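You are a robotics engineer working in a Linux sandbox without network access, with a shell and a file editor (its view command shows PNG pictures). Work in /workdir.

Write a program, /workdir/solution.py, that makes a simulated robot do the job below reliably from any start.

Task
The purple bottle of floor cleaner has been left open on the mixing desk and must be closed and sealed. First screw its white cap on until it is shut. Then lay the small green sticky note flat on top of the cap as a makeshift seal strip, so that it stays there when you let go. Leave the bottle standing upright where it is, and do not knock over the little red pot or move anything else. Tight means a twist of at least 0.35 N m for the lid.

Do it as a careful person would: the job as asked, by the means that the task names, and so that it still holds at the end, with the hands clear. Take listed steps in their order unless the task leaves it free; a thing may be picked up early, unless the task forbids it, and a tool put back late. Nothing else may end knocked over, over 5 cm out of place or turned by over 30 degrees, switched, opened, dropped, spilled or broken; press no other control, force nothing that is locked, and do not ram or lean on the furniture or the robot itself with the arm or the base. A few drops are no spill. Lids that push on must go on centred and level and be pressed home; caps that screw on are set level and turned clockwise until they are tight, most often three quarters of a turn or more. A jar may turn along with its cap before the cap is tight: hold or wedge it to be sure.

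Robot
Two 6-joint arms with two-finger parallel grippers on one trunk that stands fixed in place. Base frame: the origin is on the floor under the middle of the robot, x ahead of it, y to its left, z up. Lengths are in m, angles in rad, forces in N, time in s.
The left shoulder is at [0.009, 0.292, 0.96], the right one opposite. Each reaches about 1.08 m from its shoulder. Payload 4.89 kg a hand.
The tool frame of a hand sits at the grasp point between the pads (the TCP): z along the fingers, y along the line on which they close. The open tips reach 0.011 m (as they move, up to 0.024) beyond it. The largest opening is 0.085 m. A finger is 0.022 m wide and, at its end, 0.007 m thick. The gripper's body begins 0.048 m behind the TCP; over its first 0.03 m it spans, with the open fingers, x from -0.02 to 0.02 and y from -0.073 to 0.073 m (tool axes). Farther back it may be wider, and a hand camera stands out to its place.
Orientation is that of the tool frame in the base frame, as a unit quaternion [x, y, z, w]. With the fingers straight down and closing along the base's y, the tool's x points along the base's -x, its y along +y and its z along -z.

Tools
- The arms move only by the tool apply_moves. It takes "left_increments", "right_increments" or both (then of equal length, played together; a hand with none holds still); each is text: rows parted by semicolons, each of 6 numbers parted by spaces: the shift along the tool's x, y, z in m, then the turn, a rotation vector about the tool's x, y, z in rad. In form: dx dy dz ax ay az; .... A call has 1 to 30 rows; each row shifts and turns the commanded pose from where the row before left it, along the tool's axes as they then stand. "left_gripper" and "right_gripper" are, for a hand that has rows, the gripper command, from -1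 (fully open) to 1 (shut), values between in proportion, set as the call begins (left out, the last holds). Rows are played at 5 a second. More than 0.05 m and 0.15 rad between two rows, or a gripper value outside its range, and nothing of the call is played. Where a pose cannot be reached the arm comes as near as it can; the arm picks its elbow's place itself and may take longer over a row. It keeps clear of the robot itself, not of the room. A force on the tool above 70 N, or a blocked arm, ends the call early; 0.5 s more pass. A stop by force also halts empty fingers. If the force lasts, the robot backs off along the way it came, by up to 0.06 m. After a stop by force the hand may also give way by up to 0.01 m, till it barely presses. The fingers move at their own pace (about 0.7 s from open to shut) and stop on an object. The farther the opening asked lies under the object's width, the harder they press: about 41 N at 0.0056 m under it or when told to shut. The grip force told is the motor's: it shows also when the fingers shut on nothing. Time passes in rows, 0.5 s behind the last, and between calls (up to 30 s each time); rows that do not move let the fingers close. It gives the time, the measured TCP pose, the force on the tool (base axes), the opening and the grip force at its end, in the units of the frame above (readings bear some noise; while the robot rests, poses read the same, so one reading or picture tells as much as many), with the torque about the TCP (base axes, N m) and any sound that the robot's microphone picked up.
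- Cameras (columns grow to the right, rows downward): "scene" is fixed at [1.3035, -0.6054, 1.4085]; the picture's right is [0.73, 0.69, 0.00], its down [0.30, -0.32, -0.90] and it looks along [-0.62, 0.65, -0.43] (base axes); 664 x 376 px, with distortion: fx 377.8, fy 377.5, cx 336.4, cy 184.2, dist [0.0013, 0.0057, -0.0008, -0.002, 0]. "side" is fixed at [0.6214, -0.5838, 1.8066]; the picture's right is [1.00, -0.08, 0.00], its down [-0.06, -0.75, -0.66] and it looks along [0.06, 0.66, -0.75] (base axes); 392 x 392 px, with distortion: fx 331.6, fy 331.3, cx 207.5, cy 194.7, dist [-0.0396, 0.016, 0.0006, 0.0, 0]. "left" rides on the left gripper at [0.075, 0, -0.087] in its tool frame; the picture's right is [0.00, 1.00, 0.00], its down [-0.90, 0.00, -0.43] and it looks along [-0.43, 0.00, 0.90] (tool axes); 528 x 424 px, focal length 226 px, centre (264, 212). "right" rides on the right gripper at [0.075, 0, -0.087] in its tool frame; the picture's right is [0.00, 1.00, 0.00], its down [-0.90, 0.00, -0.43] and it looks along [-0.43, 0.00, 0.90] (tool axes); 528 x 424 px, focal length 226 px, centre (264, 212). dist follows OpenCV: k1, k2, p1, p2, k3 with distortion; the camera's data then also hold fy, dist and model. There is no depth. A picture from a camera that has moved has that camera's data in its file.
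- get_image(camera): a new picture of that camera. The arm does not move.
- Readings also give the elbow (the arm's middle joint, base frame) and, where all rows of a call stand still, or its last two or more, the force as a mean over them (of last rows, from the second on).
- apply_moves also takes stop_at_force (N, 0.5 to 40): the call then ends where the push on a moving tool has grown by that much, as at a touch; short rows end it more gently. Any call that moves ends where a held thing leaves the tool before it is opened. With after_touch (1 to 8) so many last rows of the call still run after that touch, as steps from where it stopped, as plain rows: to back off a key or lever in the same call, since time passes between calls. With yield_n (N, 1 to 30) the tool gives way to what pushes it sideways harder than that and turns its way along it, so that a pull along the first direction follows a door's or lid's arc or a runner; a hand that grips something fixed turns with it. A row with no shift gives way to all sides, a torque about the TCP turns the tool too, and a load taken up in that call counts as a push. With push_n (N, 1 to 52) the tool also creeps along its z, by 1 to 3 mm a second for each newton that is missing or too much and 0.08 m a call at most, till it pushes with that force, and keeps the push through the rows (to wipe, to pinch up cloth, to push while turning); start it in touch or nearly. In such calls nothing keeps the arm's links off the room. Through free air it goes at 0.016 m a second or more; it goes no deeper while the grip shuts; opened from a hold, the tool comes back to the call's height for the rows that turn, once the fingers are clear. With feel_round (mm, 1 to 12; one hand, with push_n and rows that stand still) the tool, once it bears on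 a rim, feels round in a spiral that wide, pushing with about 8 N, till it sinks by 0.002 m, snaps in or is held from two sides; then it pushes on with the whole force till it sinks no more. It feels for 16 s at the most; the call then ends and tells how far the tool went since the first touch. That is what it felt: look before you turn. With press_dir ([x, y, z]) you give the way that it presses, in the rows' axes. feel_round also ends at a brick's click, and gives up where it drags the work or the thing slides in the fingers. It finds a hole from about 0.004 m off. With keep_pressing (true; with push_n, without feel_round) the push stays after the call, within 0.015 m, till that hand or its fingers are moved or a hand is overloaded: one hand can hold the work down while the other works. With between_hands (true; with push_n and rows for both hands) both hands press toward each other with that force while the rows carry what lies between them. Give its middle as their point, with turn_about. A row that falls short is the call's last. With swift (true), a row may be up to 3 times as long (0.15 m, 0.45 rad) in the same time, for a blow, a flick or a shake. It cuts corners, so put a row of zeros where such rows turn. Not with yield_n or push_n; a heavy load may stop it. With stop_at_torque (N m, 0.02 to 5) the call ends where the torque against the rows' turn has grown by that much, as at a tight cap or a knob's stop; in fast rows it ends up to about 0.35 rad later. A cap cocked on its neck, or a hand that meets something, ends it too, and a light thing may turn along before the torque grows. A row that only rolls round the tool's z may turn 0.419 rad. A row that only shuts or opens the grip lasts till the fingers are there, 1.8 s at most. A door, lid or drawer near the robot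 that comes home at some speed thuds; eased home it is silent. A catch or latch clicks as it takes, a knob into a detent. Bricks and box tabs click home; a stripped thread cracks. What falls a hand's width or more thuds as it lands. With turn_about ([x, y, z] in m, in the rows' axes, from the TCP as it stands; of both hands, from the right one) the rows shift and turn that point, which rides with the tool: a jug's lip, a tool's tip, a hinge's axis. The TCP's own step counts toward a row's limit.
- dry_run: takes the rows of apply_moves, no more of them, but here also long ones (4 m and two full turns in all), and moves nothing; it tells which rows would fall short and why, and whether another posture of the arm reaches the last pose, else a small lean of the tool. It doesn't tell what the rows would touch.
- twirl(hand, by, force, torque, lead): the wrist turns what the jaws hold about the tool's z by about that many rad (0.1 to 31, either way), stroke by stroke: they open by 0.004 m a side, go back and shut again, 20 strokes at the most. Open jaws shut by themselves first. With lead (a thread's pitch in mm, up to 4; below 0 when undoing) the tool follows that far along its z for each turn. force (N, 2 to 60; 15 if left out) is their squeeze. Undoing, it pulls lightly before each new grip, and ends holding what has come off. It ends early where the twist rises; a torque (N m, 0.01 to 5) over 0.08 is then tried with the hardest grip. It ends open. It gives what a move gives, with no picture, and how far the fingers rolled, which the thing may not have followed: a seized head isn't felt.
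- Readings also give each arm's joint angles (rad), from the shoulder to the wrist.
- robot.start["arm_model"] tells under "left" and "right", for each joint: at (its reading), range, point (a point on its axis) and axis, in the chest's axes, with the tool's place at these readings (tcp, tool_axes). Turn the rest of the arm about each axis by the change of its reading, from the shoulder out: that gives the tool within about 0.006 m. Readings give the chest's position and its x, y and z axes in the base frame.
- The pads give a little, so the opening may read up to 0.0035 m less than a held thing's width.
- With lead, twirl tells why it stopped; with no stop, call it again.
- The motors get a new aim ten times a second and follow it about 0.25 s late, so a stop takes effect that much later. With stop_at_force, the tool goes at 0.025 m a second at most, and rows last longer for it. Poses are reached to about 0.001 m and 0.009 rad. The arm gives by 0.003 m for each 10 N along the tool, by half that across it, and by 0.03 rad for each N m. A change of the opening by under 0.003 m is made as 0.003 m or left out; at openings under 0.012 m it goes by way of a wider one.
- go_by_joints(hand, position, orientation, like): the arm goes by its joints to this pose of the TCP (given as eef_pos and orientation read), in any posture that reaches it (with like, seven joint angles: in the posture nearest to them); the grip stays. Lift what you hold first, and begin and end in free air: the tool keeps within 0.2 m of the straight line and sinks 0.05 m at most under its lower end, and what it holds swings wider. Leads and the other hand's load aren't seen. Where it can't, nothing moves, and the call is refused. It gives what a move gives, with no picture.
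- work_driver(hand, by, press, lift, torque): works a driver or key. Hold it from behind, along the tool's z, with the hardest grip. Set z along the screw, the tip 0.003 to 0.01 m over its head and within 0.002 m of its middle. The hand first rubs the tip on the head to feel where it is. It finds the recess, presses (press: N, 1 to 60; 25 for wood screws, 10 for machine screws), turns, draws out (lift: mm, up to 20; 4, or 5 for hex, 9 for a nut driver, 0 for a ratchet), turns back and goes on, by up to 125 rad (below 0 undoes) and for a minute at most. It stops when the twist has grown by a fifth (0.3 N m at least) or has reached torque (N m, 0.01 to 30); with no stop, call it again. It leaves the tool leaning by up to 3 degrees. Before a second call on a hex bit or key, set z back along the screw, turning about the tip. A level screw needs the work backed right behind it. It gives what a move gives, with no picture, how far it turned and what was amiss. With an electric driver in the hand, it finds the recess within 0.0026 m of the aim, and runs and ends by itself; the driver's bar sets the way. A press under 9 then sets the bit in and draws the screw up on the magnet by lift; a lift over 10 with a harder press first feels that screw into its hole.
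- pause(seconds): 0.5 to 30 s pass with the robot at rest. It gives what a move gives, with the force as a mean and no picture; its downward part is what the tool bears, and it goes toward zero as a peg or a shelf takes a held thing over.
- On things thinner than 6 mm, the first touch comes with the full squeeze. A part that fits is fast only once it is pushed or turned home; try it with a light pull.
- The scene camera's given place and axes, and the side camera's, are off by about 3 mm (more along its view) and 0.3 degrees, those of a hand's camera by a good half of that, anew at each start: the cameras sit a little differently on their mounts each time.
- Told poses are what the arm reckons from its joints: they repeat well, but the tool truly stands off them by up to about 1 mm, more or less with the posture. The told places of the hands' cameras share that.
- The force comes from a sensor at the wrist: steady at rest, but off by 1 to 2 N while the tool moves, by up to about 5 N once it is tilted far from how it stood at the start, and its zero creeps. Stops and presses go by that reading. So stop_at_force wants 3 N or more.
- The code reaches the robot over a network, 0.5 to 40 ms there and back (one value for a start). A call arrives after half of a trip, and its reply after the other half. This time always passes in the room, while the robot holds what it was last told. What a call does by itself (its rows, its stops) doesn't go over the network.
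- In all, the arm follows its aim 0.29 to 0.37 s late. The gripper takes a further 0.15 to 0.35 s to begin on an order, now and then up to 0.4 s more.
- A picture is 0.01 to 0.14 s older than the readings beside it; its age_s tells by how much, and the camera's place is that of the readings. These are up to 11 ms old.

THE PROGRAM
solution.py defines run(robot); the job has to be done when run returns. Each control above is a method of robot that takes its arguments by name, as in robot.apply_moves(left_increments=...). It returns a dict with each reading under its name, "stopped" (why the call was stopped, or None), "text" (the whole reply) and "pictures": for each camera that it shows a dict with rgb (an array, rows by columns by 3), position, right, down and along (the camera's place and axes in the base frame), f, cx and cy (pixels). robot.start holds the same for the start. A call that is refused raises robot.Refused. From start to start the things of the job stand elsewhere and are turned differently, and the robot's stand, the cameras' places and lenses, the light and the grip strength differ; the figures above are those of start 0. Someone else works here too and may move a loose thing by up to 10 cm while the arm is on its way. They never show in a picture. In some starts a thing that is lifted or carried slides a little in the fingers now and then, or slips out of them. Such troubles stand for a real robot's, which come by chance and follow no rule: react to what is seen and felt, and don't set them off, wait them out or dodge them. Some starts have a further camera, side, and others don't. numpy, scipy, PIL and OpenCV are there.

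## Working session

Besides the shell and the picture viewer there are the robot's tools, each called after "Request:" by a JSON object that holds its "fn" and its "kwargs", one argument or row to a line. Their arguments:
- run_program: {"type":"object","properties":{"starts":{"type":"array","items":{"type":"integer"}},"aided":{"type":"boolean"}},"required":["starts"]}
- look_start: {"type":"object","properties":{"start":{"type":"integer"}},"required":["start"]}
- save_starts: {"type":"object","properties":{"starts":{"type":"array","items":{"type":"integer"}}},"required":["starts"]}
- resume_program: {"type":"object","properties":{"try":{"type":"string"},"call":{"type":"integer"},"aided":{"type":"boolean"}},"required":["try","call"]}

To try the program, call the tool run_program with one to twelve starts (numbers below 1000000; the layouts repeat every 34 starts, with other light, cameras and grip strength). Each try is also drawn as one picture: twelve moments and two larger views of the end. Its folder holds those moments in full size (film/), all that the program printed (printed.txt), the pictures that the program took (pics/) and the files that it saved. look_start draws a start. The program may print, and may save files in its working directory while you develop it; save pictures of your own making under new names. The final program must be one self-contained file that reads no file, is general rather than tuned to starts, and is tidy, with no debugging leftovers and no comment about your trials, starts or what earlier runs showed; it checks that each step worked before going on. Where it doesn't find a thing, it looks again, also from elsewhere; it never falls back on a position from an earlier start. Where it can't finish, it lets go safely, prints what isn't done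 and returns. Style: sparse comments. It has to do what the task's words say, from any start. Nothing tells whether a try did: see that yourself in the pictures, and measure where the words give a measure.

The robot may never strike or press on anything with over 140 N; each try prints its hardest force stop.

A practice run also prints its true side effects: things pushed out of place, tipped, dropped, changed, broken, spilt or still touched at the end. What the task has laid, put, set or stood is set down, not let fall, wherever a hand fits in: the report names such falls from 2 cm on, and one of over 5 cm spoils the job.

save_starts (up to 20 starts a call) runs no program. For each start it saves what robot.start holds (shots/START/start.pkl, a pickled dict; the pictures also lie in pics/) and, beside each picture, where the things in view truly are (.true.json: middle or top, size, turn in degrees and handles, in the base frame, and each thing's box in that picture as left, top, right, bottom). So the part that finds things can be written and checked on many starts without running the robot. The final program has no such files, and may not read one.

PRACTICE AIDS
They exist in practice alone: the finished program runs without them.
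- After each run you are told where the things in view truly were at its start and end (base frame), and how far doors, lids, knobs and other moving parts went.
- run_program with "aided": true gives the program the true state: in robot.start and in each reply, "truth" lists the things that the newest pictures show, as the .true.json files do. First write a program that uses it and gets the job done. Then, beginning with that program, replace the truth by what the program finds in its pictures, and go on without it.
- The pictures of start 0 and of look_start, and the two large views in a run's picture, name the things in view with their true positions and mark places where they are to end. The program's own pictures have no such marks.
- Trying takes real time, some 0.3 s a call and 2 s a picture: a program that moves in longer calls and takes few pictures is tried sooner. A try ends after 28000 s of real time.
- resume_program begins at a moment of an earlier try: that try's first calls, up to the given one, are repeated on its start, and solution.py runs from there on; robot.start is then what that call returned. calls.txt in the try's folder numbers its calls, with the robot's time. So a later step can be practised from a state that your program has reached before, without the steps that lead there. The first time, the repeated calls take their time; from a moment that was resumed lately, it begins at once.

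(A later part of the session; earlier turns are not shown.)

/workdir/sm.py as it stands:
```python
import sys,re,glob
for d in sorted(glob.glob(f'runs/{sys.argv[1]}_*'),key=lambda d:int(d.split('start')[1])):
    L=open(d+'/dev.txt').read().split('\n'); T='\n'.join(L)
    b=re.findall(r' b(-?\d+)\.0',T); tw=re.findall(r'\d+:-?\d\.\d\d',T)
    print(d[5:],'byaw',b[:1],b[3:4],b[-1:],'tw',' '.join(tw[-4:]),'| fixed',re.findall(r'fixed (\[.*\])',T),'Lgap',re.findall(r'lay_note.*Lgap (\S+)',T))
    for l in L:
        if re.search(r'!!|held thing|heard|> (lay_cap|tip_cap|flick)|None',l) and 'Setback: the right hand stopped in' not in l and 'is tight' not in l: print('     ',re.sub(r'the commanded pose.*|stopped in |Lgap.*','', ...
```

Request:
{"fn": "run_program", "kwargs": {
  "starts": [0,1,2,3,5,7,8,9,11,14,15,27],
  "aided": true
}}

```text
start 0: the program ran to its end; ended at 356 s after 230 calls; force stops 0; side effects: none; picture: runs/031_start0/film.png
truly, at the start (base frame, m): cleaner bottle middle [0.987, 0.063, 0.968], turned 92.0 degrees; sticky note middle [0.806, 0.113, 0.894], turned -45.0 degrees; lid middle [1.032, -0.141, 0.853], turned -45.0 degrees
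truly, at the end (base frame, m): cleaner bottle middle [0.988, 0.061, 0.968], turned 106.0 degrees; sticky note middle [0.984, 0.061, 1.096], turned -31.0 degrees; lid middle [0.988, 0.061, 1.084], turned 62.0 degrees; controller stop button middle [0.976, 0.255, 0.956], slid to -0.0 (shut 0.0, open 0.003); controller rewind button middle [0.956, 0.275, 0.956], slid to -0.0 (shut 0.0, open 0.003); controller play button middle [0.996, 0.236, 0.956], slid to -0.0 (shut 0.0, open 0.003); master fader middle [0.934, 0.309, 0.964], slid to 0.0418 (shut 0.0, open 0.085); jog wheel middle [1.025, 0.269, 0.986], turned to 0.0 degrees (shut 0.0, open 270.0); controller record button middle [1.016, 0.216, 0.956], slid to -0.0 (shut 0.0, open 0.003); reverb fader middle [0.904, 0.318, 0.956], slid to 0.0248 (shut 0.0, open 0.085); backing fader middle [0.891, 0.344, 0.961], slid to 0.035 (shut 0.0, open 0.085); controller loop button middle [1.034, 0.318, 1.007], slid to -0.0 (shut 0.0, open 0.003); controller click button middle [1.054, 0.298, 1.007], slid to -0.0 (shut 0.0, open 0.003); master mute button middle [0.984, 0.359, 1.003], slid to -0.0 (shut 0.0, open 0.003); controller bounce button middle [1.074, 0.279, 1.007], slid to -0.0 (shut 0.0, open 0.003); reverb mute button middle [0.964, 0.378, 1.003], slid to -0.0 (shut 0.0, open 0.003)
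truly, parts that move: controller stop button slides from 0 (shut) to 3 (open) mm: -0 at the start, -0 to -0 on the way, -0 at the end; controller rewind button slides from 0 (shut) to 3 (open) mm: -0 at the start, -0 to -0 on the way, -0 at the end; master fader slides from 0 (shut) to 85 (open) mm: 42.5 at the start, 41.8 to 42.5 on the way, 41.8 at the end; controller play button slides from 0 (shut) to 3 (open) mm: -0 at the start, -0 to -0 on the way, -0 at the end; jog wheel turns from 0 (shut) to 270 (open) degrees: 0 at the start, 0 to 0 on the way, 0 at the end; reverb fader slides from 0 (shut) to 85 (open) mm: 25.5 at the start, 24.8 to 25.5 on the way, 24.8 at the end; controller record button slides from 0 (shut) to 3 (open) mm: -0 at the start, -0 to -0 on the way, -0 at the end; backing fader slides from 0 (shut) to 85 (open) mm: 35.7 at the start, 35 to 35.7 on the way, 35 at the end
The cap is tight and the note lies on it.

start 1: the program ran to its end; ended at 340 s after 221 calls; force stops 0; side effects: none; picture: runs/031_start1/film.png
truly, at the start (base frame, m): cleaner bottle middle [0.871, 0.058, 0.968], turned 61.0 degrees; sticky note middle [0.7, 0.148, 0.894], turned -45.0 degrees; lid middle [0.926, -0.106, 0.853], turned -45.0 degrees; computer keyboard middle [0.537, 0.329, 0.851], turned -45.0 degrees
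truly, at the end (base frame, m): cleaner bottle middle [0.87, 0.057, 0.968], turned 64.0 degrees; sticky note middle [0.861, 0.061, 1.096], turned -32.0 degrees; lid middle [0.87, 0.057, 1.084], turned 53.0 degrees; controller stop button middle [0.87, 0.29, 0.956], slid to -0.0 (shut 0.0, open 0.003); controller play button middle [0.89, 0.271, 0.956], slid to -0.0 (shut 0.0, open 0.003); controller rewind button middle [0.85, 0.31, 0.956], slid to -0.0 (shut 0.0, open 0.003); controller record button middle [0.91, 0.251, 0.956], slid to -0.0 (shut 0.0, open 0.003); master fader middle [0.828, 0.344, 0.964], slid to 0.0419 (shut 0.0, open 0.085); jog wheel middle [0.919, 0.304, 0.986], turned to 0.0 degrees (shut 0.0, open 270.0); reverb fader middle [0.798, 0.353, 0.956], slid to 0.0249 (shut 0.0, open 0.085); earplug pot middle [0.7, 0.149, 0.869], turned -45.0 degrees; backing fader middle [0.785, 0.379, 0.961], slid to 0.0351 (shut 0.0, open 0.085); controller loop button middle [0.929, 0.353, 1.007], slid to -0.0 (shut 0.0, open 0.003); controller click button middle [0.948, 0.333, 1.007], slid to -0.0 (shut 0.0, open 0.003); controller bounce button middle [0.968, 0.314, 1.007], slid to -0.0 (shut 0.0, open 0.003); master mute button middle [0.878, 0.394, 1.003], slid to -0.0 (shut 0.0, open 0.003)
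truly, parts that move: controller stop button slides from 0 (shut) to 3 (open) mm: -0 at the start, -0 to -0 on the way, -0 at the end; controller play button slides from 0 (shut) to 3 (open) mm: -0 at the start, -0 to -0 on the way, -0 at the end; controller rewind button slides from 0 (shut) to 3 (open) mm: -0 at the start, -0 to -0 on the way, -0 at the end; controller record button slides from 0 (shut) to 3 (open) mm: -0 at the start, -0 to -0 on the way, -0 at the end; master fader slides from 0 (shut) to 85 (open) mm: 42.5 at the start, 41.9 to 42.5 on the way, 41.9 at the end; jog wheel turns from 0 (shut) to 270 (open) degrees: 0 at the start, 0 to 0 on the way, 0 at the end; reverb fader slides from 0 (shut) to 85 (open) mm: 25.5 at the start, 24.9 to 25.5 on the way, 24.9 at the end; backing fader slides from 0 (shut) to 85 (open) mm: 35.7 at the start, 35.1 to 35.7 on the way, 35.1 at the end
Setback: the right hand stopped in row 6 (right hand): the held thing left the tool; the commanded pose is now the measured one
The cap is tight and the note lies on it.

start 2: the program ran to its end; ended at 77 s after 53 calls; force stops 0; side effects: none; picture: runs/031_start2/film.png
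truly, at the start (base frame, m): cleaner bottle middle [1.015, 0.039, 0.968], turned 40.0 degrees; sticky note middle [0.806, 0.113, 0.894], turned -45.0 degrees; lid middle [1.032, -0.141, 0.853], turned -45.0 degrees
truly, at the end (base frame, m): cleaner bottle middle [1.015, 0.039, 0.968], turned 40.0 degrees; sticky note middle [0.806, 0.114, 0.894], turned -45.0 degrees; lid middle [1.032, -0.141, 0.853], turned -45.0 degrees; controller record button middle [1.016, 0.216, 0.956], slid to -0.0 (shut 0.0, open 0.003); controller play button middle [0.996, 0.235, 0.956], slid to -0.0 (shut 0.0, open 0.003); jog wheel middle [1.025, 0.269, 0.986], turned to 0.0 degrees (shut 0.0, open 270.0); controller stop button middle [0.976, 0.255, 0.956], slid to -0.0 (shut 0.0, open 0.003); controller rewind button middle [0.956, 0.275, 0.956], slid to -0.0 (shut 0.0, open 0.003); controller bounce button middle [1.074, 0.278, 1.007], slid to -0.0 (shut 0.0, open 0.003); controller click button middle [1.054, 0.298, 1.007], slid to -0.0 (shut 0.0, open 0.003); controller loop button middle [1.034, 0.318, 1.007], slid to -0.0 (shut 0.0, open 0.003); master fader middle [0.934, 0.309, 0.965], slid to 0.0424 (shut 0.0, open 0.085); controller undo button middle [1.092, 0.297, 1.023], slid to -0.0 (shut 0.0, open 0.003); controller mark button middle [1.072, 0.316, 1.023], slid to -0.0 (shut 0.0, open 0.003); controller save button middle [1.053, 0.336, 1.023], slid to -0.0 (shut 0.0, open 0.003); reverb fader middle [0.904, 0.318, 0.956], slid to 0.0254 (shut 0.0, open 0.085)
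truly, parts that move: controller play button slides from 0 (shut) to 3 (open) mm: -0 at the start, -0 to -0 on the way, -0 at the end; controller record button slides from 0 (shut) to 3 (open) mm: -0 at the start, -0 to -0 on the way, -0 at the end; controller stop button slides from 0 (shut) to 3 (open) mm: -0 at the start, -0 to -0 on the way, -0 at the end; jog wheel turns from 0 (shut) to 270 (open) degrees: 0 at the start, 0 to 0 on the way, 0 at the end; controller rewind button slides from 0 (shut) to 3 (open) mm: -0 at the start, -0 to -0 on the way, -0 at the end; master fader slides from 0 (shut) to 85 (open) mm: 42.5 at the start, 42.4 to 42.5 on the way, 42.4 at the end; controller click button slides from 0 (shut) to 3 (open) mm: -0 at the start, -0 to -0 on the way, -0 at the end; controller bounce button slides from 0 (shut) to 3 (open) mm: -0 at the start, -0 to -0 on the way, -0 at the end
Setback: the right hand cannot reach the neck
Setback: the right hand cannot reach the neck
Setback: the right hand cannot reach the neck
Setback: the right hand cannot reach the neck
Setback: the right hand cannot reach the neck
Setback: the right hand cannot reach the neck
Setback: the right hand cannot reach the neck
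Setback: the right hand cannot reach the neck
Setback: the right hand cannot reach the neck
Setback: the right hand cannot reach the neck
Not done: the cap is not on the bottle; the cap is not tight; the note is not on the cap (the right hand cannot reach the neck).

start 3: the program ran to its end; ended at 309 s after 196 calls; force stops 0; side effects: none; picture: runs/031_start3/film.png
truly, at the start (base frame, m): cleaner bottle middle [0.804, 0.019, 0.968], turned -143.0 degrees; sticky note middle [0.735, 0.113, 0.894], turned -45.0 degrees; lid middle [0.962, -0.141, 0.853], turned -45.0 degrees
truly, at the end (base frame, m): cleaner bottle middle [0.803, 0.02, 0.968], turned -146.0 degrees; sticky note middle [0.798, 0.021, 1.096], turned -37.0 degrees; lid middle [0.803, 0.02, 1.084], turned 50.0 degrees; earplug pot middle [0.736, 0.113, 0.869], turned -45.0 degrees; reverb fader middle [0.834, 0.318, 0.956], slid to 0.025 (shut 0.0, open 0.085); master fader middle [0.863, 0.308, 0.965], slid to 0.042 (shut 0.0, open 0.085); controller rewind button middle [0.886, 0.275, 0.956], slid to -0.0 (shut 0.0, open 0.003); backing fader middle [0.82, 0.343, 0.961], slid to 0.0352 (shut 0.0, open 0.085); controller stop button middle [0.905, 0.255, 0.956], slid to -0.0 (shut 0.0, open 0.003); vocal fader middle [0.805, 0.367, 0.965], slid to 0.042 (shut 0.0, open 0.085); controller play button middle [0.925, 0.235, 0.956], slid to -0.0 (shut 0.0, open 0.003); pad fader middle [0.783, 0.384, 0.962], slid to 0.0377 (shut 0.0, open 0.085); controller record button middle [0.945, 0.215, 0.956], slid to -0.0 (shut 0.0, open 0.003); keys fader middle [0.76, 0.399, 0.959], slid to 0.0318 (shut 0.0, open 0.085); jog wheel middle [0.955, 0.269, 0.986],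 turned to 0.0 degrees (shut 0.0, open 270.0); master mute button middle [0.913, 0.359, 1.003], slid to -0.0 (shut 0.0, open 0.003)
truly, parts that move: reverb fader slides from 0 (shut) to 85 (open) mm: 25.5 at the start, 25 to 25.5 on the way, 25 at the end; master fader slides from 0 (shut) to 85 (open) mm: 42.5 at the start, 42 to 42.5 on the way, 42 at the end; controller rewind button slides from 0 (shut) to 3 (open) mm: -0 at the start, -0 to -0 on the way, -0 at the end; backing fader slides from 0 (shut) to 85 (open) mm: 35.7 at the start, 35.2 to 35.7 on the way, 35.2 at the end; controller stop button slides from 0 (shut) to 3 (open) mm: -0 at the start, -0 to -0 on the way, -0 at the end; controller play button slides from 0 (shut) to 3 (open) mm: -0 at the start, -0 to -0 on the way, -0 at the end; vocal fader slides from 0 (shut) to 85 (open) mm: 42.5 at the start, 42 to 42.5 on the way, 42 at the end; controller record button slides from 0 (shut) to 3 (open) mm: -0 at the start, -0 to -0 on the way, -0 at the end
The cap is tight and the note lies on it.

start 5: the program ran to its end; ended at 279 s after 180 calls; force stops 0; side effects: none; picture: runs/031_start5/film.png
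truly, at the start (base frame, m): cleaner bottle middle [0.897, -0.051, 0.968], turned -115.0 degrees; sticky note middle [0.735, 0.113, 0.894], turned -45.0 degrees; lid middle [0.962, -0.141, 0.853], turned -45.0 degrees
truly, at the end (base frame, m): cleaner bottle middle [0.899, -0.05, 0.968], turned -115.0 degrees; sticky note middle [0.896, -0.045, 1.096], turned -36.0 degrees; lid middle [0.899, -0.05, 1.084], turned 56.0 degrees; earplug pot middle [0.736, 0.113, 0.869], turned -45.0 degrees; controller record button middle [0.945, 0.216, 0.956], slid to -0.0 (shut 0.0, open 0.003); controller play button middle [0.925, 0.236, 0.956], slid to -0.0 (shut 0.0, open 0.003); controller stop button middle [0.905, 0.255, 0.956], slid to -0.0 (shut 0.0, open 0.003); controller rewind button middle [0.885, 0.275, 0.956], slid to -0.0 (shut 0.0, open 0.003); jog wheel middle [0.954, 0.269, 0.986], turned to 0.0 degrees (shut 0.0, open 270.0); master fader middle [0.863, 0.309, 0.965], slid to 0.042 (shut 0.0, open 0.085); reverb fader middle [0.834, 0.318, 0.956], slid to 0.025 (shut 0.0, open 0.085); controller bounce button middle [1.003, 0.279, 1.007], slid to -0.0 (shut 0.0, open 0.003); controller click button middle [0.984, 0.298, 1.007], slid to -0.0 (shut 0.0, open 0.003); controller loop button middle [0.964, 0.318, 1.007], slid to -0.0 (shut 0.0, open 0.003); backing fader middle [0.82, 0.344, 0.961], slid to 0.0352 (shut 0.0, open 0.085); master mute button middle [0.913, 0.359, 1.003], slid to -0.0 (shut 0.0, open 0.003)
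truly, parts that move: controller record button slides from 0 (shut) to 3 (open) mm: -0 at the start, -0 to -0 on the way, -0 at the end; controller play button slides from 0 (shut) to 3 (open) mm: -0 at the start, -0 to -0 on the way, -0 at the end; controller stop button slides from 0 (shut) to 3 (open) mm: -0 at the start, -0 to -0 on the way, -0 at the end; controller rewind button slides from 0 (shut) to 3 (open) mm: -0 at the start, -0 to -0 on the way, -0 at the end; jog wheel turns from 0 (shut) to 270 (open) degrees: 0 at the start, 0 to 0 on the way, 0 at the end; master fader slides from 0 (shut) to 85 (open) mm: 42.5 at the start, 42 to 42.5 on the way, 42 at the end; reverb fader slides from 0 (shut) to 85 (open) mm: 25.5 at the start, 25 to 25.5 on the way, 25 at the end; controller bounce button slides from 0 (shut) to 3 (open) mm: -0 at the start, -0 to -0 on the way, -0 at the end
The cap is tight and the note lies on it.

start 7: the program ran to its end; ended at 314 s after 203 calls; force stops 0; side effects: none; picture: runs/031_start7/film.png
truly, at the start (base frame, m): cleaner bottle middle [0.895, 0.163, 0.968], turned -146.0 degrees; sticky note middle [0.806, 0.113, 0.894], turned -45.0 degrees; lid middle [1.032, -0.141, 0.853], turned -45.0 degrees; computer keyboard middle [0.643, 0.293, 0.851], turned -45.0 degrees; hat fader middle [0.71, 0.512, 0.956], slid to 0.0255 (shut 0.0, open 0.085); tom fader middle [0.737, 0.5, 0.963], slid to 0.0382 (shut 0.0, open 0.085); overhead fader middle [0.754, 0.478, 0.96], slid to 0.034 (shut 0.0, open 0.085); snare fader middle [0.698, 0.539, 0.963], slid to 0.0382 (shut 0.0, open 0.085); kick fader middle [0.677, 0.557, 0.961], slid to 0.0357 (shut 0.0, open 0.085); computer mouse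 middle [0.46, 0.488, 0.861], turned -45.0 degrees; room fader middle [0.775, 0.46, 0.961], slid to 0.0357 (shut 0.0, open 0.085)
truly, at the end (base frame, m): cleaner bottle middle [0.893, 0.164, 0.968], turned -153.0 degrees; sticky note middle [0.887, 0.167, 1.096], turned -25.0 degrees; lid middle [0.893, 0.164, 1.084], turned 63.0 degrees; vocal fader middle [0.876, 0.367, 0.965], slid to 0.042 (shut 0.0, open 0.085); backing fader middle [0.891, 0.343, 0.961], slid to 0.0352 (shut 0.0, open 0.085); pad fader middle [0.854, 0.384, 0.962], slid to 0.0377 (shut 0.0, open 0.085); reverb fader middle [0.904, 0.318, 0.956], slid to 0.025 (shut 0.0, open 0.085); keys fader middle [0.831, 0.399, 0.959], slid to 0.0318 (shut 0.0, open 0.085); guitar fader middle [0.812, 0.42, 0.96], slid to 0.0335 (shut 0.0, open 0.085); master fader middle [0.934, 0.308, 0.965], slid to 0.042 (shut 0.0, open 0.085); bass fader middle [0.798, 0.445, 0.965], slid to 0.042 (shut 0.0, open 0.085); vocal mute button middle [0.926, 0.417, 1.003], slid to -0.0 (shut 0.0, open 0.003); backing mute button middle [0.945, 0.397, 1.003], slid to -0.0 (shut 0.0, open 0.003); pad mute button middle [0.906, 0.436, 1.003], slid to -0.0 (shut 0.0, open 0.003); controller rewind button middle [0.956, 0.275, 0.956], slid to -0.0 (shut 0.0, open 0.003); reverb mute button middle [0.965, 0.378, 1.003], slid to -0.0 (shut 0.0, open 0.003)
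truly, parts that move: hat fader slides from 0 (shut) to 85 (open) mm: 25.5 at the start, 25 to 25.5 on the way, 25 at the end; tom fader slides from 0 (shut) to 85 (open) mm: 38.2 at the start, 37.8 to 38.2 on the way, 37.8 at the end; overhead fader slides from 0 (shut) to 85 (open) mm: 34 at the start, 33.5 to 34 on the way, 33.5 at the end; snare fader slides from 0 (shut) to 85 (open) mm: 38.2 at the start, 37.8 to 38.2 on the way, 37.8 at the end; kick fader slides from 0 (shut) to 85 (open) mm: 35.7 at the start, 35.2 to 35.7 on the way, 35.2 at the end; room fader slides from 0 (shut) to 85 (open) mm: 35.7 at the start, 35.2 to 35.7 on the way, 35.2 at the end; bass fader slides from 0 (shut) to 85 (open) mm: 42.5 at the start, 42 to 42.5 on the way, 42 at the end; vocal fader slides from 0 (shut) to 85 (open) mm: 42.5 at the start, 42 to 42.5 on the way, 42 at the end
The cap is tight and the note lies on it.

start 8: the program ran to its end; ended at 323 s after 207 calls; force stops 0; side effects: none; picture: runs/031_start8/film.png
truly, at the start (base frame, m): cleaner bottle middle [0.88, -0.034, 0.968], turned 32.0 degrees; sticky note middle [0.735, 0.113, 0.894], turned -45.0 degrees; lid middle [0.962, -0.141, 0.853], turned -45.0 degrees; computer keyboard middle [0.572, 0.294, 0.851], turned -45.0 degrees
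truly, at the end (base frame, m): cleaner bottle middle [0.873, -0.03, 0.968], turned 12.0 degrees; sticky note middle [0.875, -0.029, 1.096], turned -35.0 degrees; lid middle [0.873, -0.03, 1.083], turned 25.0 degrees; earplug pot middle [0.735, 0.114, 0.869], turned -45.0 degrees; controller play button middle [0.925, 0.236, 0.956], slid to -0.0 (shut 0.0, open 0.003); controller stop button middle [0.905, 0.255, 0.956], slid to -0.0 (shut 0.0, open 0.003); controller record button middle [0.945, 0.216, 0.956], slid to -0.0 (shut 0.0, open 0.003); controller rewind button middle [0.885, 0.275, 0.956], slid to -0.0 (shut 0.0, open 0.003); master fader middle [0.863, 0.309, 0.964], slid to 0.0419 (shut 0.0, open 0.085); jog wheel middle [0.954, 0.269, 0.986], turned to 0.0 degrees (shut 0.0, open 270.0); reverb fader middle [0.833, 0.318, 0.956], slid to 0.0249 (shut 0.0, open 0.085); backing fader middle [0.82, 0.344, 0.961], slid to 0.0351 (shut 0.0, open 0.085); controller click button middle [0.984, 0.298, 1.007], slid to -0.0 (shut 0.0, open 0.003); controller loop button middle [0.964, 0.318, 1.007], slid to -0.0 (shut 0.0, open 0.003); controller bounce button middle [1.003, 0.279, 1.007], slid to -0.0 (shut 0.0, open 0.003); vocal fader middle [0.805, 0.367, 0.964], slid to 0.0419 (shut 0.0, open 0.085)
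truly, parts that move: controller play button slides from 0 (shut) to 3 (open) mm: -0 at the start, -0 to -0 on the way, -0 at the end; controller stop button slides from 0 (shut) to 3 (open) mm: -0 at the start, -0 to -0 on the way, -0 at the end; controller record button slides from 0 (shut) to 3 (open) mm: -0 at the start, -0 to -0 on the way, -0 at the end; controller rewind button slides from 0 (shut) to 3 (open) mm: -0 at the start, -0 to -0 on the way, -0 at the end; jog wheel turns from 0 (shut) to 270 (open) degrees: 0 at the start, 0 to 0 on the way, 0 at the end; master fader slides from 0 (shut) to 85 (open) mm: 42.5 at the start, 41.9 to 42.5 on the way, 41.9 at the end; reverb fader slides from 0 (shut) to 85 (open) mm: 25.5 at the start, 24.9 to 25.5 on the way, 24.9 at the end; backing fader slides from 0 (shut) to 85 (open) mm: 35.7 at the start, 35.1 to 35.7 on the way, 35.1 at the end
The cap is tight and the note lies on it.

start 9: the program ran to its end; ended at 332 s after 204 calls; force stops 0; side effects: none; picture: runs/031_start9/film.png
truly, at the start (base frame, m): cleaner bottle middle [0.794, 0.025, 0.968], turned 70.0 degrees; sticky note middle [0.735, 0.113, 0.894], turned -45.0 degrees; lid middle [0.962, -0.141, 0.853], turned -45.0 degrees
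truly, at the end (base frame, m): cleaner bottle middle [0.794, 0.026, 0.968], turned 71.0 degrees; sticky note middle [0.794, 0.026, 1.096], turned -26.0 degrees; lid middle [0.794, 0.026, 1.084], turned 62.0 degrees; earplug pot middle [0.736, 0.111, 0.869], turned -47.0 degrees; reverb fader middle [0.834, 0.318, 0.956], slid to 0.0249 (shut 0.0, open 0.085); master fader middle [0.863, 0.308, 0.965], slid to 0.0419 (shut 0.0, open 0.085); backing fader middle [0.82, 0.343, 0.961], slid to 0.0351 (shut 0.0, open 0.085); controller rewind button middle [0.886, 0.275, 0.956], slid to -0.0 (shut 0.0, open 0.003); controller stop button middle [0.905, 0.255, 0.956], slid to -0.0 (shut 0.0, open 0.003); vocal fader middle [0.805, 0.367, 0.965], slid to 0.0419 (shut 0.0, open 0.085); pad fader middle [0.783, 0.384, 0.962], slid to 0.0377 (shut 0.0, open 0.085); controller play button middle [0.925, 0.235, 0.956], slid to -0.0 (shut 0.0, open 0.003); keys fader middle [0.76, 0.399, 0.959], slid to 0.0317 (shut 0.0, open 0.085); controller record button middle [0.945, 0.215, 0.956], slid to -0.0 (shut 0.0, open 0.003); jog wheel middle [0.955, 0.269, 0.986], turned to 0.0 degrees (shut 0.0, open 270.0); desk mat middle [0.633, 0.261, 0.842], turned -45.0 degrees
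truly, parts that move: reverb fader slides from 0 (shut) to 85 (open) mm: 25.5 at the start, 24.9 to 25.5 on the way, 24.9 at the end; master fader slides from 0 (shut) to 85 (open) mm: 42.5 at the start, 41.9 to 42.5 on the way, 41.9 at the end; backing fader slides from 0 (shut) to 85 (open) mm: 35.7 at the start, 35.1 to 35.7 on the way, 35.1 at the end; controller rewind button slides from 0 (shut) to 3 (open) mm: -0 at the start, -0 to -0 on the way, -0 at the end; controller stop button slides from 0 (shut) to 3 (open) mm: -0 at the start, -0 to -0 on the way, -0 at the end; vocal fader slides from 0 (shut) to 85 (open) mm: 42.5 at the start, 41.9 to 42.5 on the way, 41.9 at the end; controller play button slides from 0 (shut) to 3 (open) mm: -0 at the start, -0 to -0 on the way, -0 at the end; pad fader slides from 0 (shut) to 85 (open) mm: 38.2 at the start, 37.7 to 38.2 on the way, 37.7 at the end
Setback: the right hand stopped in row 5 (right hand): the held thing left the tool; the commanded pose is now the measured one
The cap is tight and the note lies on it.

start 11: the program ran to its end; ended at 351 s after 232 calls; force stops 0; side effects: kick note is still touched; picture: runs/031_start11/film.png
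truly, at the start (base frame, m): cleaner bottle middle [0.721, 0.015, 0.968], turned -71.0 degrees; sticky note middle [0.7, 0.149, 0.894], turned -45.0 degrees; lid middle [0.926, -0.106, 0.853], turned -45.0 degrees; computer keyboard middle [0.537, 0.329, 0.851], turned -45.0 degrees; desk mat middle [0.597, 0.296, 0.842], turned -45.0 degrees
truly, at the end (base frame, m): cleaner bottle middle [0.718, 0.015, 0.968], turned -68.0 degrees; sticky note middle [0.559, 0.152, 1.24], turned -37.0 degrees; lid middle [0.718, 0.015, 1.083], turned 49.0 degrees; earplug pot middle [0.7, 0.149, 0.869], turned -46.0 degrees; computer keyboard middle [0.536, 0.329, 0.851], turned -45.0 degrees; pad fader middle [0.747, 0.419, 0.962], slid to 0.0377 (shut 0.0, open 0.085); backing fader middle [0.785, 0.379, 0.961], slid to 0.0352 (shut 0.0, open 0.085); keys fader middle [0.724, 0.435, 0.959], slid to 0.0318 (shut 0.0, open 0.085); reverb fader middle [0.798, 0.353, 0.956], slid to 0.025 (shut 0.0, open 0.085); vocal fader middle [0.77, 0.402, 0.965], slid to 0.042 (shut 0.0, open 0.085); desk mat middle [0.597, 0.296, 0.842], turned -45.0 degrees
truly, parts that move: reverb fader slides from 0 (shut) to 85 (open) mm: 25.5 at the start, 25 to 25.5 on the way, 25 at the end; backing fader slides from 0 (shut) to 85 (open) mm: 35.7 at the start, 35.2 to 35.7 on the way, 35.2 at the end; master fader slides from 0 (shut) to 85 (open) mm: 42.5 at the start, 42 to 42.5 on the way, 42 at the end; controller rewind button slides from 0 (shut) to 3 (open) mm: -0 at the start, -0 to -0 on the way, -0 at the end; vocal fader slides from 0 (shut) to 85 (open) mm: 42.5 at the start, 42 to 42.5 on the way, 42 at the end; controller stop button slides from 0 (shut) to 3 (open) mm: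 -0 at the start, -0 to -0 on the way, -0 at the end; pad fader slides from 0 (shut) to 85 (open) mm: 38.2 at the start, 37.7 to 38.2 on the way, 37.7 at the end; controller play button slides from 0 (shut) to 3 (open) mm: -0 at the start, -0 to -0 on the way, -0 at the end
Setback: the note is not in the hand
Setback: the left hand cannot reach its place
Setback: the left hand cannot reach its place
Setback: the left hand cannot reach its place
Not done: the note is not on the cap (the left hand cannot reach its place).

start 14: the program ran to its end; ended at 398 s after 244 calls; force stops 0; side effects: none; picture: runs/031_start14/film.png
truly, at the start (base frame, m): cleaner bottle middle [0.81, 0.151, 0.968], turned -56.0 degrees; sticky note middle [0.735, 0.113, 0.894], turned -45.0 degrees; lid middle [0.962, -0.141, 0.853], turned -45.0 degrees
truly, at the end (base frame, m): cleaner bottle middle [0.808, 0.153, 0.968], turned -50.0 degrees; sticky note middle [0.807, 0.154, 1.096], turned -25.0 degrees; lid middle [0.808, 0.153, 1.084], turned 91.0 degrees; vocal fader middle [0.805, 0.367, 0.964], slid to 0.0418 (shut 0.0, open 0.085); backing fader middle [0.82, 0.343, 0.961], slid to 0.035 (shut 0.0, open 0.085); pad fader middle [0.783, 0.384, 0.962], slid to 0.0375 (shut 0.0, open 0.085); reverb fader middle [0.833, 0.318, 0.956], slid to 0.0248 (shut 0.0, open 0.085); keys fader middle [0.76, 0.399, 0.959], slid to 0.0316 (shut 0.0, open 0.085); master fader middle [0.863, 0.308, 0.964], slid to 0.0418 (shut 0.0, open 0.085); guitar fader middle [0.741, 0.42, 0.96], slid to 0.0333 (shut 0.0, open 0.085); bass fader middle [0.727, 0.444, 0.964], slid to 0.0418 (shut 0.0, open 0.085); vocal mute button middle [0.855, 0.417, 1.003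], slid to -0.0 (shut 0.0, open 0.003); controller rewind button middle [0.886, 0.275, 0.956], slid to -0.0 (shut 0.0, open 0.003); backing mute button middle [0.874, 0.397, 1.003], slid to -0.0 (shut 0.0, open 0.003); pad mute button middle [0.836, 0.436, 1.003], slid to -0.0 (shut 0.0, open 0.003); reverb mute button middle [0.894, 0.378, 1.003], slid to -0.0 (shut 0.0, open 0.003)
truly, parts that move: backing fader slides from 0 (shut) to 85 (open) mm: 35.7 at the start, 35 to 35.7 on the way, 35 at the end; vocal fader slides from 0 (shut) to 85 (open) mm: 42.5 at the start, 41.8 to 42.5 on the way, 41.8 at the end; reverb fader slides from 0 (shut) to 85 (open) mm: 25.5 at the start, 24.8 to 25.5 on the way, 24.8 at the end; pad fader slides from 0 (shut) to 85 (open) mm: 38.2 at the start, 37.5 to 38.2 on the way, 37.5 at the end; keys fader slides from 0 (shut) to 85 (open) mm: 32.3 at the start, 31.6 to 32.3 on the way, 31.6 at the end; master fader slides from 0 (shut) to 85 (open) mm: 42.5 at the start, 41.8 to 42.5 on the way, 41.8 at the end; guitar fader slides from 0 (shut) to 85 (open) mm: 34 at the start, 33.3 to 34 on the way, 33.3 at the end; controller rewind button slides from 0 (shut) to 3 (open) mm: -0 at the start, -0 to -0 on the way, -0 at the end
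Setback: the right hand stopped in row 3 (right hand): the held thing left the tool; the commanded pose is now the measured one
Setback: the right hand stopped in row 6 (right hand): the held thing left the tool; the commanded pose is now the measured one
The cap is tight and the note lies on it.

start 15: the program ran to its end; ended at 57 s after 45 calls; force stops 0; side effects: none; picture: runs/031_start15/film.png
truly, at the start (base frame, m): cleaner bottle middle [0.96, -0.057, 0.968], turned -142.0 degrees; sticky note middle [0.806, 0.113, 0.894], turned -45.0 degrees; lid middle [1.032, -0.141, 0.853], turned -45.0 degrees
truly, at the end (base frame, m): cleaner bottle middle [0.96, -0.057, 0.968], turned -142.0 degrees; sticky note middle [0.806, 0.113, 0.894], turned -45.0 degrees; lid middle [1.032, -0.141, 0.853], turned -45.0 degrees; controller record button middle [1.016, 0.215, 0.956], slid to -0.0 (shut 0.0, open 0.003); earplug pot middle [0.806, 0.113, 0.869], turned -45.0 degrees; controller play button middle [0.996, 0.235, 0.956], slid to -0.0 (shut 0.0, open 0.003); controller stop button middle [0.976, 0.255, 0.956], slid to -0.0 (shut 0.0, open 0.003); jog wheel middle [1.025, 0.269, 0.986], turned to 0.0 degrees (shut 0.0, open 270.0); controller rewind button middle [0.956, 0.275, 0.956], slid to -0.0 (shut 0.0, open 0.003); master fader middle [0.934, 0.309, 0.965], slid to 0.0424 (shut 0.0, open 0.085); controller bounce button middle [1.074, 0.278, 1.007], slid to -0.0 (shut 0.0, open 0.003); controller click button middle [1.054, 0.298, 1.007], slid to -0.0 (shut 0.0, open 0.003); reverb fader middle [0.905, 0.318, 0.956], slid to 0.0254 (shut 0.0, open 0.085); controller loop button middle [1.035, 0.318, 1.007], slid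 to -0.0 (shut 0.0, open 0.003); controller undo button middle [1.092, 0.296, 1.023], slid to -0.0 (shut 0.0, open 0.003); controller mark button middle [1.073, 0.316, 1.023], slid to -0.0 (shut 0.0, open 0.003)
truly, parts that move: controller record button slides from 0 (shut) to 3 (open) mm: -0 at the start, -0 to -0 on the way, -0 at the end; controller play button slides from 0 (shut) to 3 (open) mm: -0 at the start, -0 to -0 on the way, -0 at the end; controller stop button slides from 0 (shut) to 3 (open) mm: -0 at the start, -0 to -0 on the way, -0 at the end; controller rewind button slides from 0 (shut) to 3 (open) mm: -0 at the start, -0 to -0 on the way, -0 at the end; jog wheel turns from 0 (shut) to 270 (open) degrees: 0 at the start, 0 to 0 on the way, 0 at the end; master fader slides from 0 (shut) to 85 (open) mm: 42.5 at the start, 42.4 to 42.5 on the way, 42.4 at the end; reverb fader slides from 0 (shut) to 85 (open) mm: 25.5 at the start, 25.4 to 25.5 on the way, 25.4 at the end; controller bounce button slides from 0 (shut) to 3 (open) mm: -0 at the start, -0 to -0 on the way, -0 at the end
Setback: the right hand cannot reach its place
Setback: the right hand cannot reach its place
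Setback: the right hand cannot reach its place
Setback: the right hand cannot reach its place
Setback: the right hand cannot reach its place
Setback: the right hand cannot reach its place
Setback: the right hand cannot reach its place
Setback: the right hand cannot reach its place
Setback: the right hand cannot reach its place
Setback: the right hand cannot reach its place
Not done: the cap is not on the bottle; the cap is not tight; the note is not on the cap (the right hand cannot reach its place).

start 27: the program ran to its end; ended at 301 s after 208 calls; force stops 0; side effects: none; picture: runs/031_start27/film.png
truly, at the start (base frame, m): cleaner bottle middle [0.472, -0.484, 0.968], turned -168.0 degrees; sticky note middle [0.55, -0.39, 0.894], turned -90.0 degrees; lid middle [0.53, -0.73, 0.853], turned -90.0 degrees; computer keyboard middle [0.562, -0.147, 0.851], turned -90.0 degrees; computer mouse middle [0.57, 0.12, 0.861], turned -90.0 degrees
truly, at the end (base frame, m): cleaner bottle middle [0.473, -0.482, 0.968], turned -167.0 degrees; sticky note middle [0.55, -0.39, 0.894], turned -90.0 degrees; lid middle [0.473, -0.482, 1.084], turned 6.0 degrees; pad fader middle [0.775, -0.233, 0.962], slid to 0.0377 (shut 0.0, open 0.085); backing fader middle [0.773, -0.288, 0.961], slid to 0.0352 (shut 0.0, open 0.085); vocal fader middle [0.779, -0.26, 0.965], slid to 0.042 (shut 0.0, open 0.085); keys fader middle [0.77, -0.205, 0.959], slid to 0.0318 (shut 0.0, open 0.085); reverb fader middle [0.764, -0.315, 0.956], slid to 0.025 (shut 0.0, open 0.085); guitar fader middle [0.771, -0.178, 0.96], slid to 0.0335 (shut 0.0, open 0.085); master fader middle [0.779, -0.343, 0.965], slid to 0.042 (shut 0.0, open 0.085); bass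 fader middle [0.778, -0.15, 0.965], slid to 0.042 (shut 0.0, open 0.085); earplug pot middle [0.55, -0.39, 0.869], turned -90.0 degrees; room fader middle [0.773, -0.123, 0.961], slid to 0.0352 (shut 0.0, open 0.085); desk mat middle [0.582, -0.213, 0.842], turned -90.0 degrees; controller rewind button middle [0.77, -0.382, 0.956], slid to -0.0 (shut 0.0, open 0.003); computer keyboard middle [0.562, -0.147, 0.851], turned -90.0 degrees
truly, parts that move: reverb fader slides from 0 (shut) to 85 (open) mm: 25.5 at the start, 25 to 25.5 on the way, 25 at the end; backing fader slides from 0 (shut) to 85 (open) mm: 35.7 at the start, 35.2 to 35.7 on the way, 35.2 at the end; master fader slides from 0 (shut) to 85 (open) mm: 42.5 at the start, 42 to 42.5 on the way, 42 at the end; controller rewind button slides from 0 (shut) to 3 (open) mm: -0 at the start, -0 to -0 on the way, -0 at the end; controller stop button slides from 0 (shut) to 3 (open) mm: -0 at the start, -0 to -0 on the way, -0 at the end; vocal fader slides from 0 (shut) to 85 (open) mm: 42.5 at the start, 42 to 42.5 on the way, 42 at the end; controller play button slides from 0 (shut) to 3 (open) mm: -0 at the start, -0 to -0 on the way, -0 at the end; pad fader slides from 0 (shut) to 85 (open) mm: 38.2 at the start, 37.7 to 38.2 on the way, 37.7 at the end
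Setback: the left hand cannot reach its place
Setback: the left hand cannot reach its place
Setback: the left hand cannot reach its place
Setback: the left hand cannot reach its place
Not done: the note is not on the cap (the left hand cannot reach its place).
```

```bash
cd /workdir; python sm.py 031
```

```text
031_start0 byaw ['92'] ['94'] ['106'] tw 253:0.41 257:0.39 261:0.40 265:0.63 | fixed ['[-0.3 -0.3  1.5]'] Lgap ['0.4']
      stop 17 row 1 (left hand): the held thing left the tool; 
      125:0.08 135:0.10       stop 105 row 5 (left hand): the held thing left the tool; 
031_start1 byaw ['61'] ['61'] ['64'] tw 262:0.41 264:0.52 268:0.54 272:0.69 | fixed ['[ 0.1  0.6 -0.3]'] Lgap ['0.5']
      stop 15 row 1 (left hand): the held thing left the tool; 
      stop 36 row 6 (right hand): the held thing left the tool; 
      heard 36 thud
      stop 38 row 4 (left hand): the held thing left the tool; 
031_start2 byaw ['40'] ['40'] ['40'] tw  | fixed [] Lgap []
      !! 27 Setback: the right hand cannot reach the neck
      !! 29 Setback: the right hand cannot reach the neck
      !! 31 Setback: the right hand cannot reach the neck
      !! 33 Setback: the right hand cannot reach the neck
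      !! 35 Setback: the right hand cannot reach the neck
      !! 37 Setback: the right hand cannot reach the neck
      !! 39 Setback: the right hand cannot reach the neck
      !! 41 Setback: the right hand cannot reach the neck
      !! 43 Setback: the right hand cannot reach the neck
      !! 45 Setback: the right hand cannot reach the neck
      !! 53 Not done: the cap is not on the bottle; the cap is not tight; the note is not on the cap (the right hand cannot re
031_start3 byaw ['-143'] ['-143'] ['-146'] tw 260:0.40 264:0.44 268:0.48 272:0.59 | fixed ['[1.5 1.7 1.2]'] Lgap ['0.3']
      stop 15 row 1 (left hand): the held thing left the tool; 
      stop 21 row 5 (left hand): the held thing left the tool; 
      stop 24 row 4 (left hand): the held thing left the tool; 
031_start5 byaw ['-115'] ['-115'] ['-115'] tw 238:0.31 242:0.34 246:0.44 250:0.59 | fixed ['[0.9 0.8 1.8]'] Lgap ['0.4']
031_start7 byaw ['-146'] ['-147'] ['-153'] tw 244:0.25 248:0.23 252:0.34 256:0.56 | fixed ['[-1.4 -2.2  1.4]'] Lgap ['0.4']
031_start8 byaw ['32'] ['31'] ['12'] tw 280:0.43 284:0.38 287:0.33 291:0.61 | fixed ['[-1.8 -2.8  1.8]'] Lgap ['0.4']
031_start9 byaw ['70'] ['71'] ['71'] tw 230:0.21 234:0.26 238:0.50 242:0.56 | fixed ['[-1.9  1.4  1. ]'] Lgap ['0.4']
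      stop 37 row 5 (right hand): the held thing left the tool; 
031_start11 byaw ['-71'] ['-70'] ['-68'] tw 260:0.34 264:0.49 268:0.54 272:0.62 | fixed ['[ 0.4  0.1 -1.5]'] Lgap ['0.4']
      !! 202 Setback: the note is not in the hand
      33 c219 spot note3 None
      !! 222 Setback: the left hand cannot reach its place
      !! 225 Setback: the left hand cannot reach its place
      !! 228 Setback: the left hand cannot reach its place
      !! 232 Not done: the note is not on the cap (the left hand cannot reach its place).
031_start14 byaw ['-56'] ['-55'] ['-50'] tw 250:0.39 254:0.48 258:0.45 262:0.64 | fixed ['[2.  0.1 0.8]'] Lgap ['0.4']
      stop 40 row 3 (right hand): the held thing left the tool; 
      stop 61 row 6 (right hand): the held thing left the tool; 
      heard 61 thud
      stop 88 row 3 (left hand): the held thing left the tool; 
031_start15 byaw ['-142'] [] ['-142'] tw  | fixed [] Lgap []
      !! 19 Setback: the right hand cannot reach its place
      !! 21 Setback: the right hand cannot reach its place
      !! 23 Setback: the right hand cannot reach its place
      !! 25 Setback: the right hand cannot reach its place
      !! 27 Setback: the right hand cannot reach its place
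      !! 29 Setback: the right hand cannot reach its place
      !! 31 Setback: the right hand cannot reach its place
      !! 33 Setback: the right hand cannot reach its place
      !! 35 Setback: the right hand cannot reach its place
      !! 37 Setback: the right hand cannot reach its place
      !! 45 Not done: the cap is not on the bottle; the cap is not tight; the note is not on the cap (the right hand cannot re
031_start27 byaw ['-168'] ['-167'] ['-167'] tw 258:0.34 260:0.42 264:0.54 268:0.61 | fixed [] Lgap []
      0 c6 spot bottle6 None
      1 c12 spot bottle8 None
      !! 195 Setback: the left hand cannot reach its place
      !! 198 Setback: the left hand cannot reach its place
      !! 201 Setback: the left hand cannot reach its place
      !! 204 Setback: the left hand cannot reach its place
      !! 208 Not done: the note is not on the cap (the left hand cannot reach its place).
```

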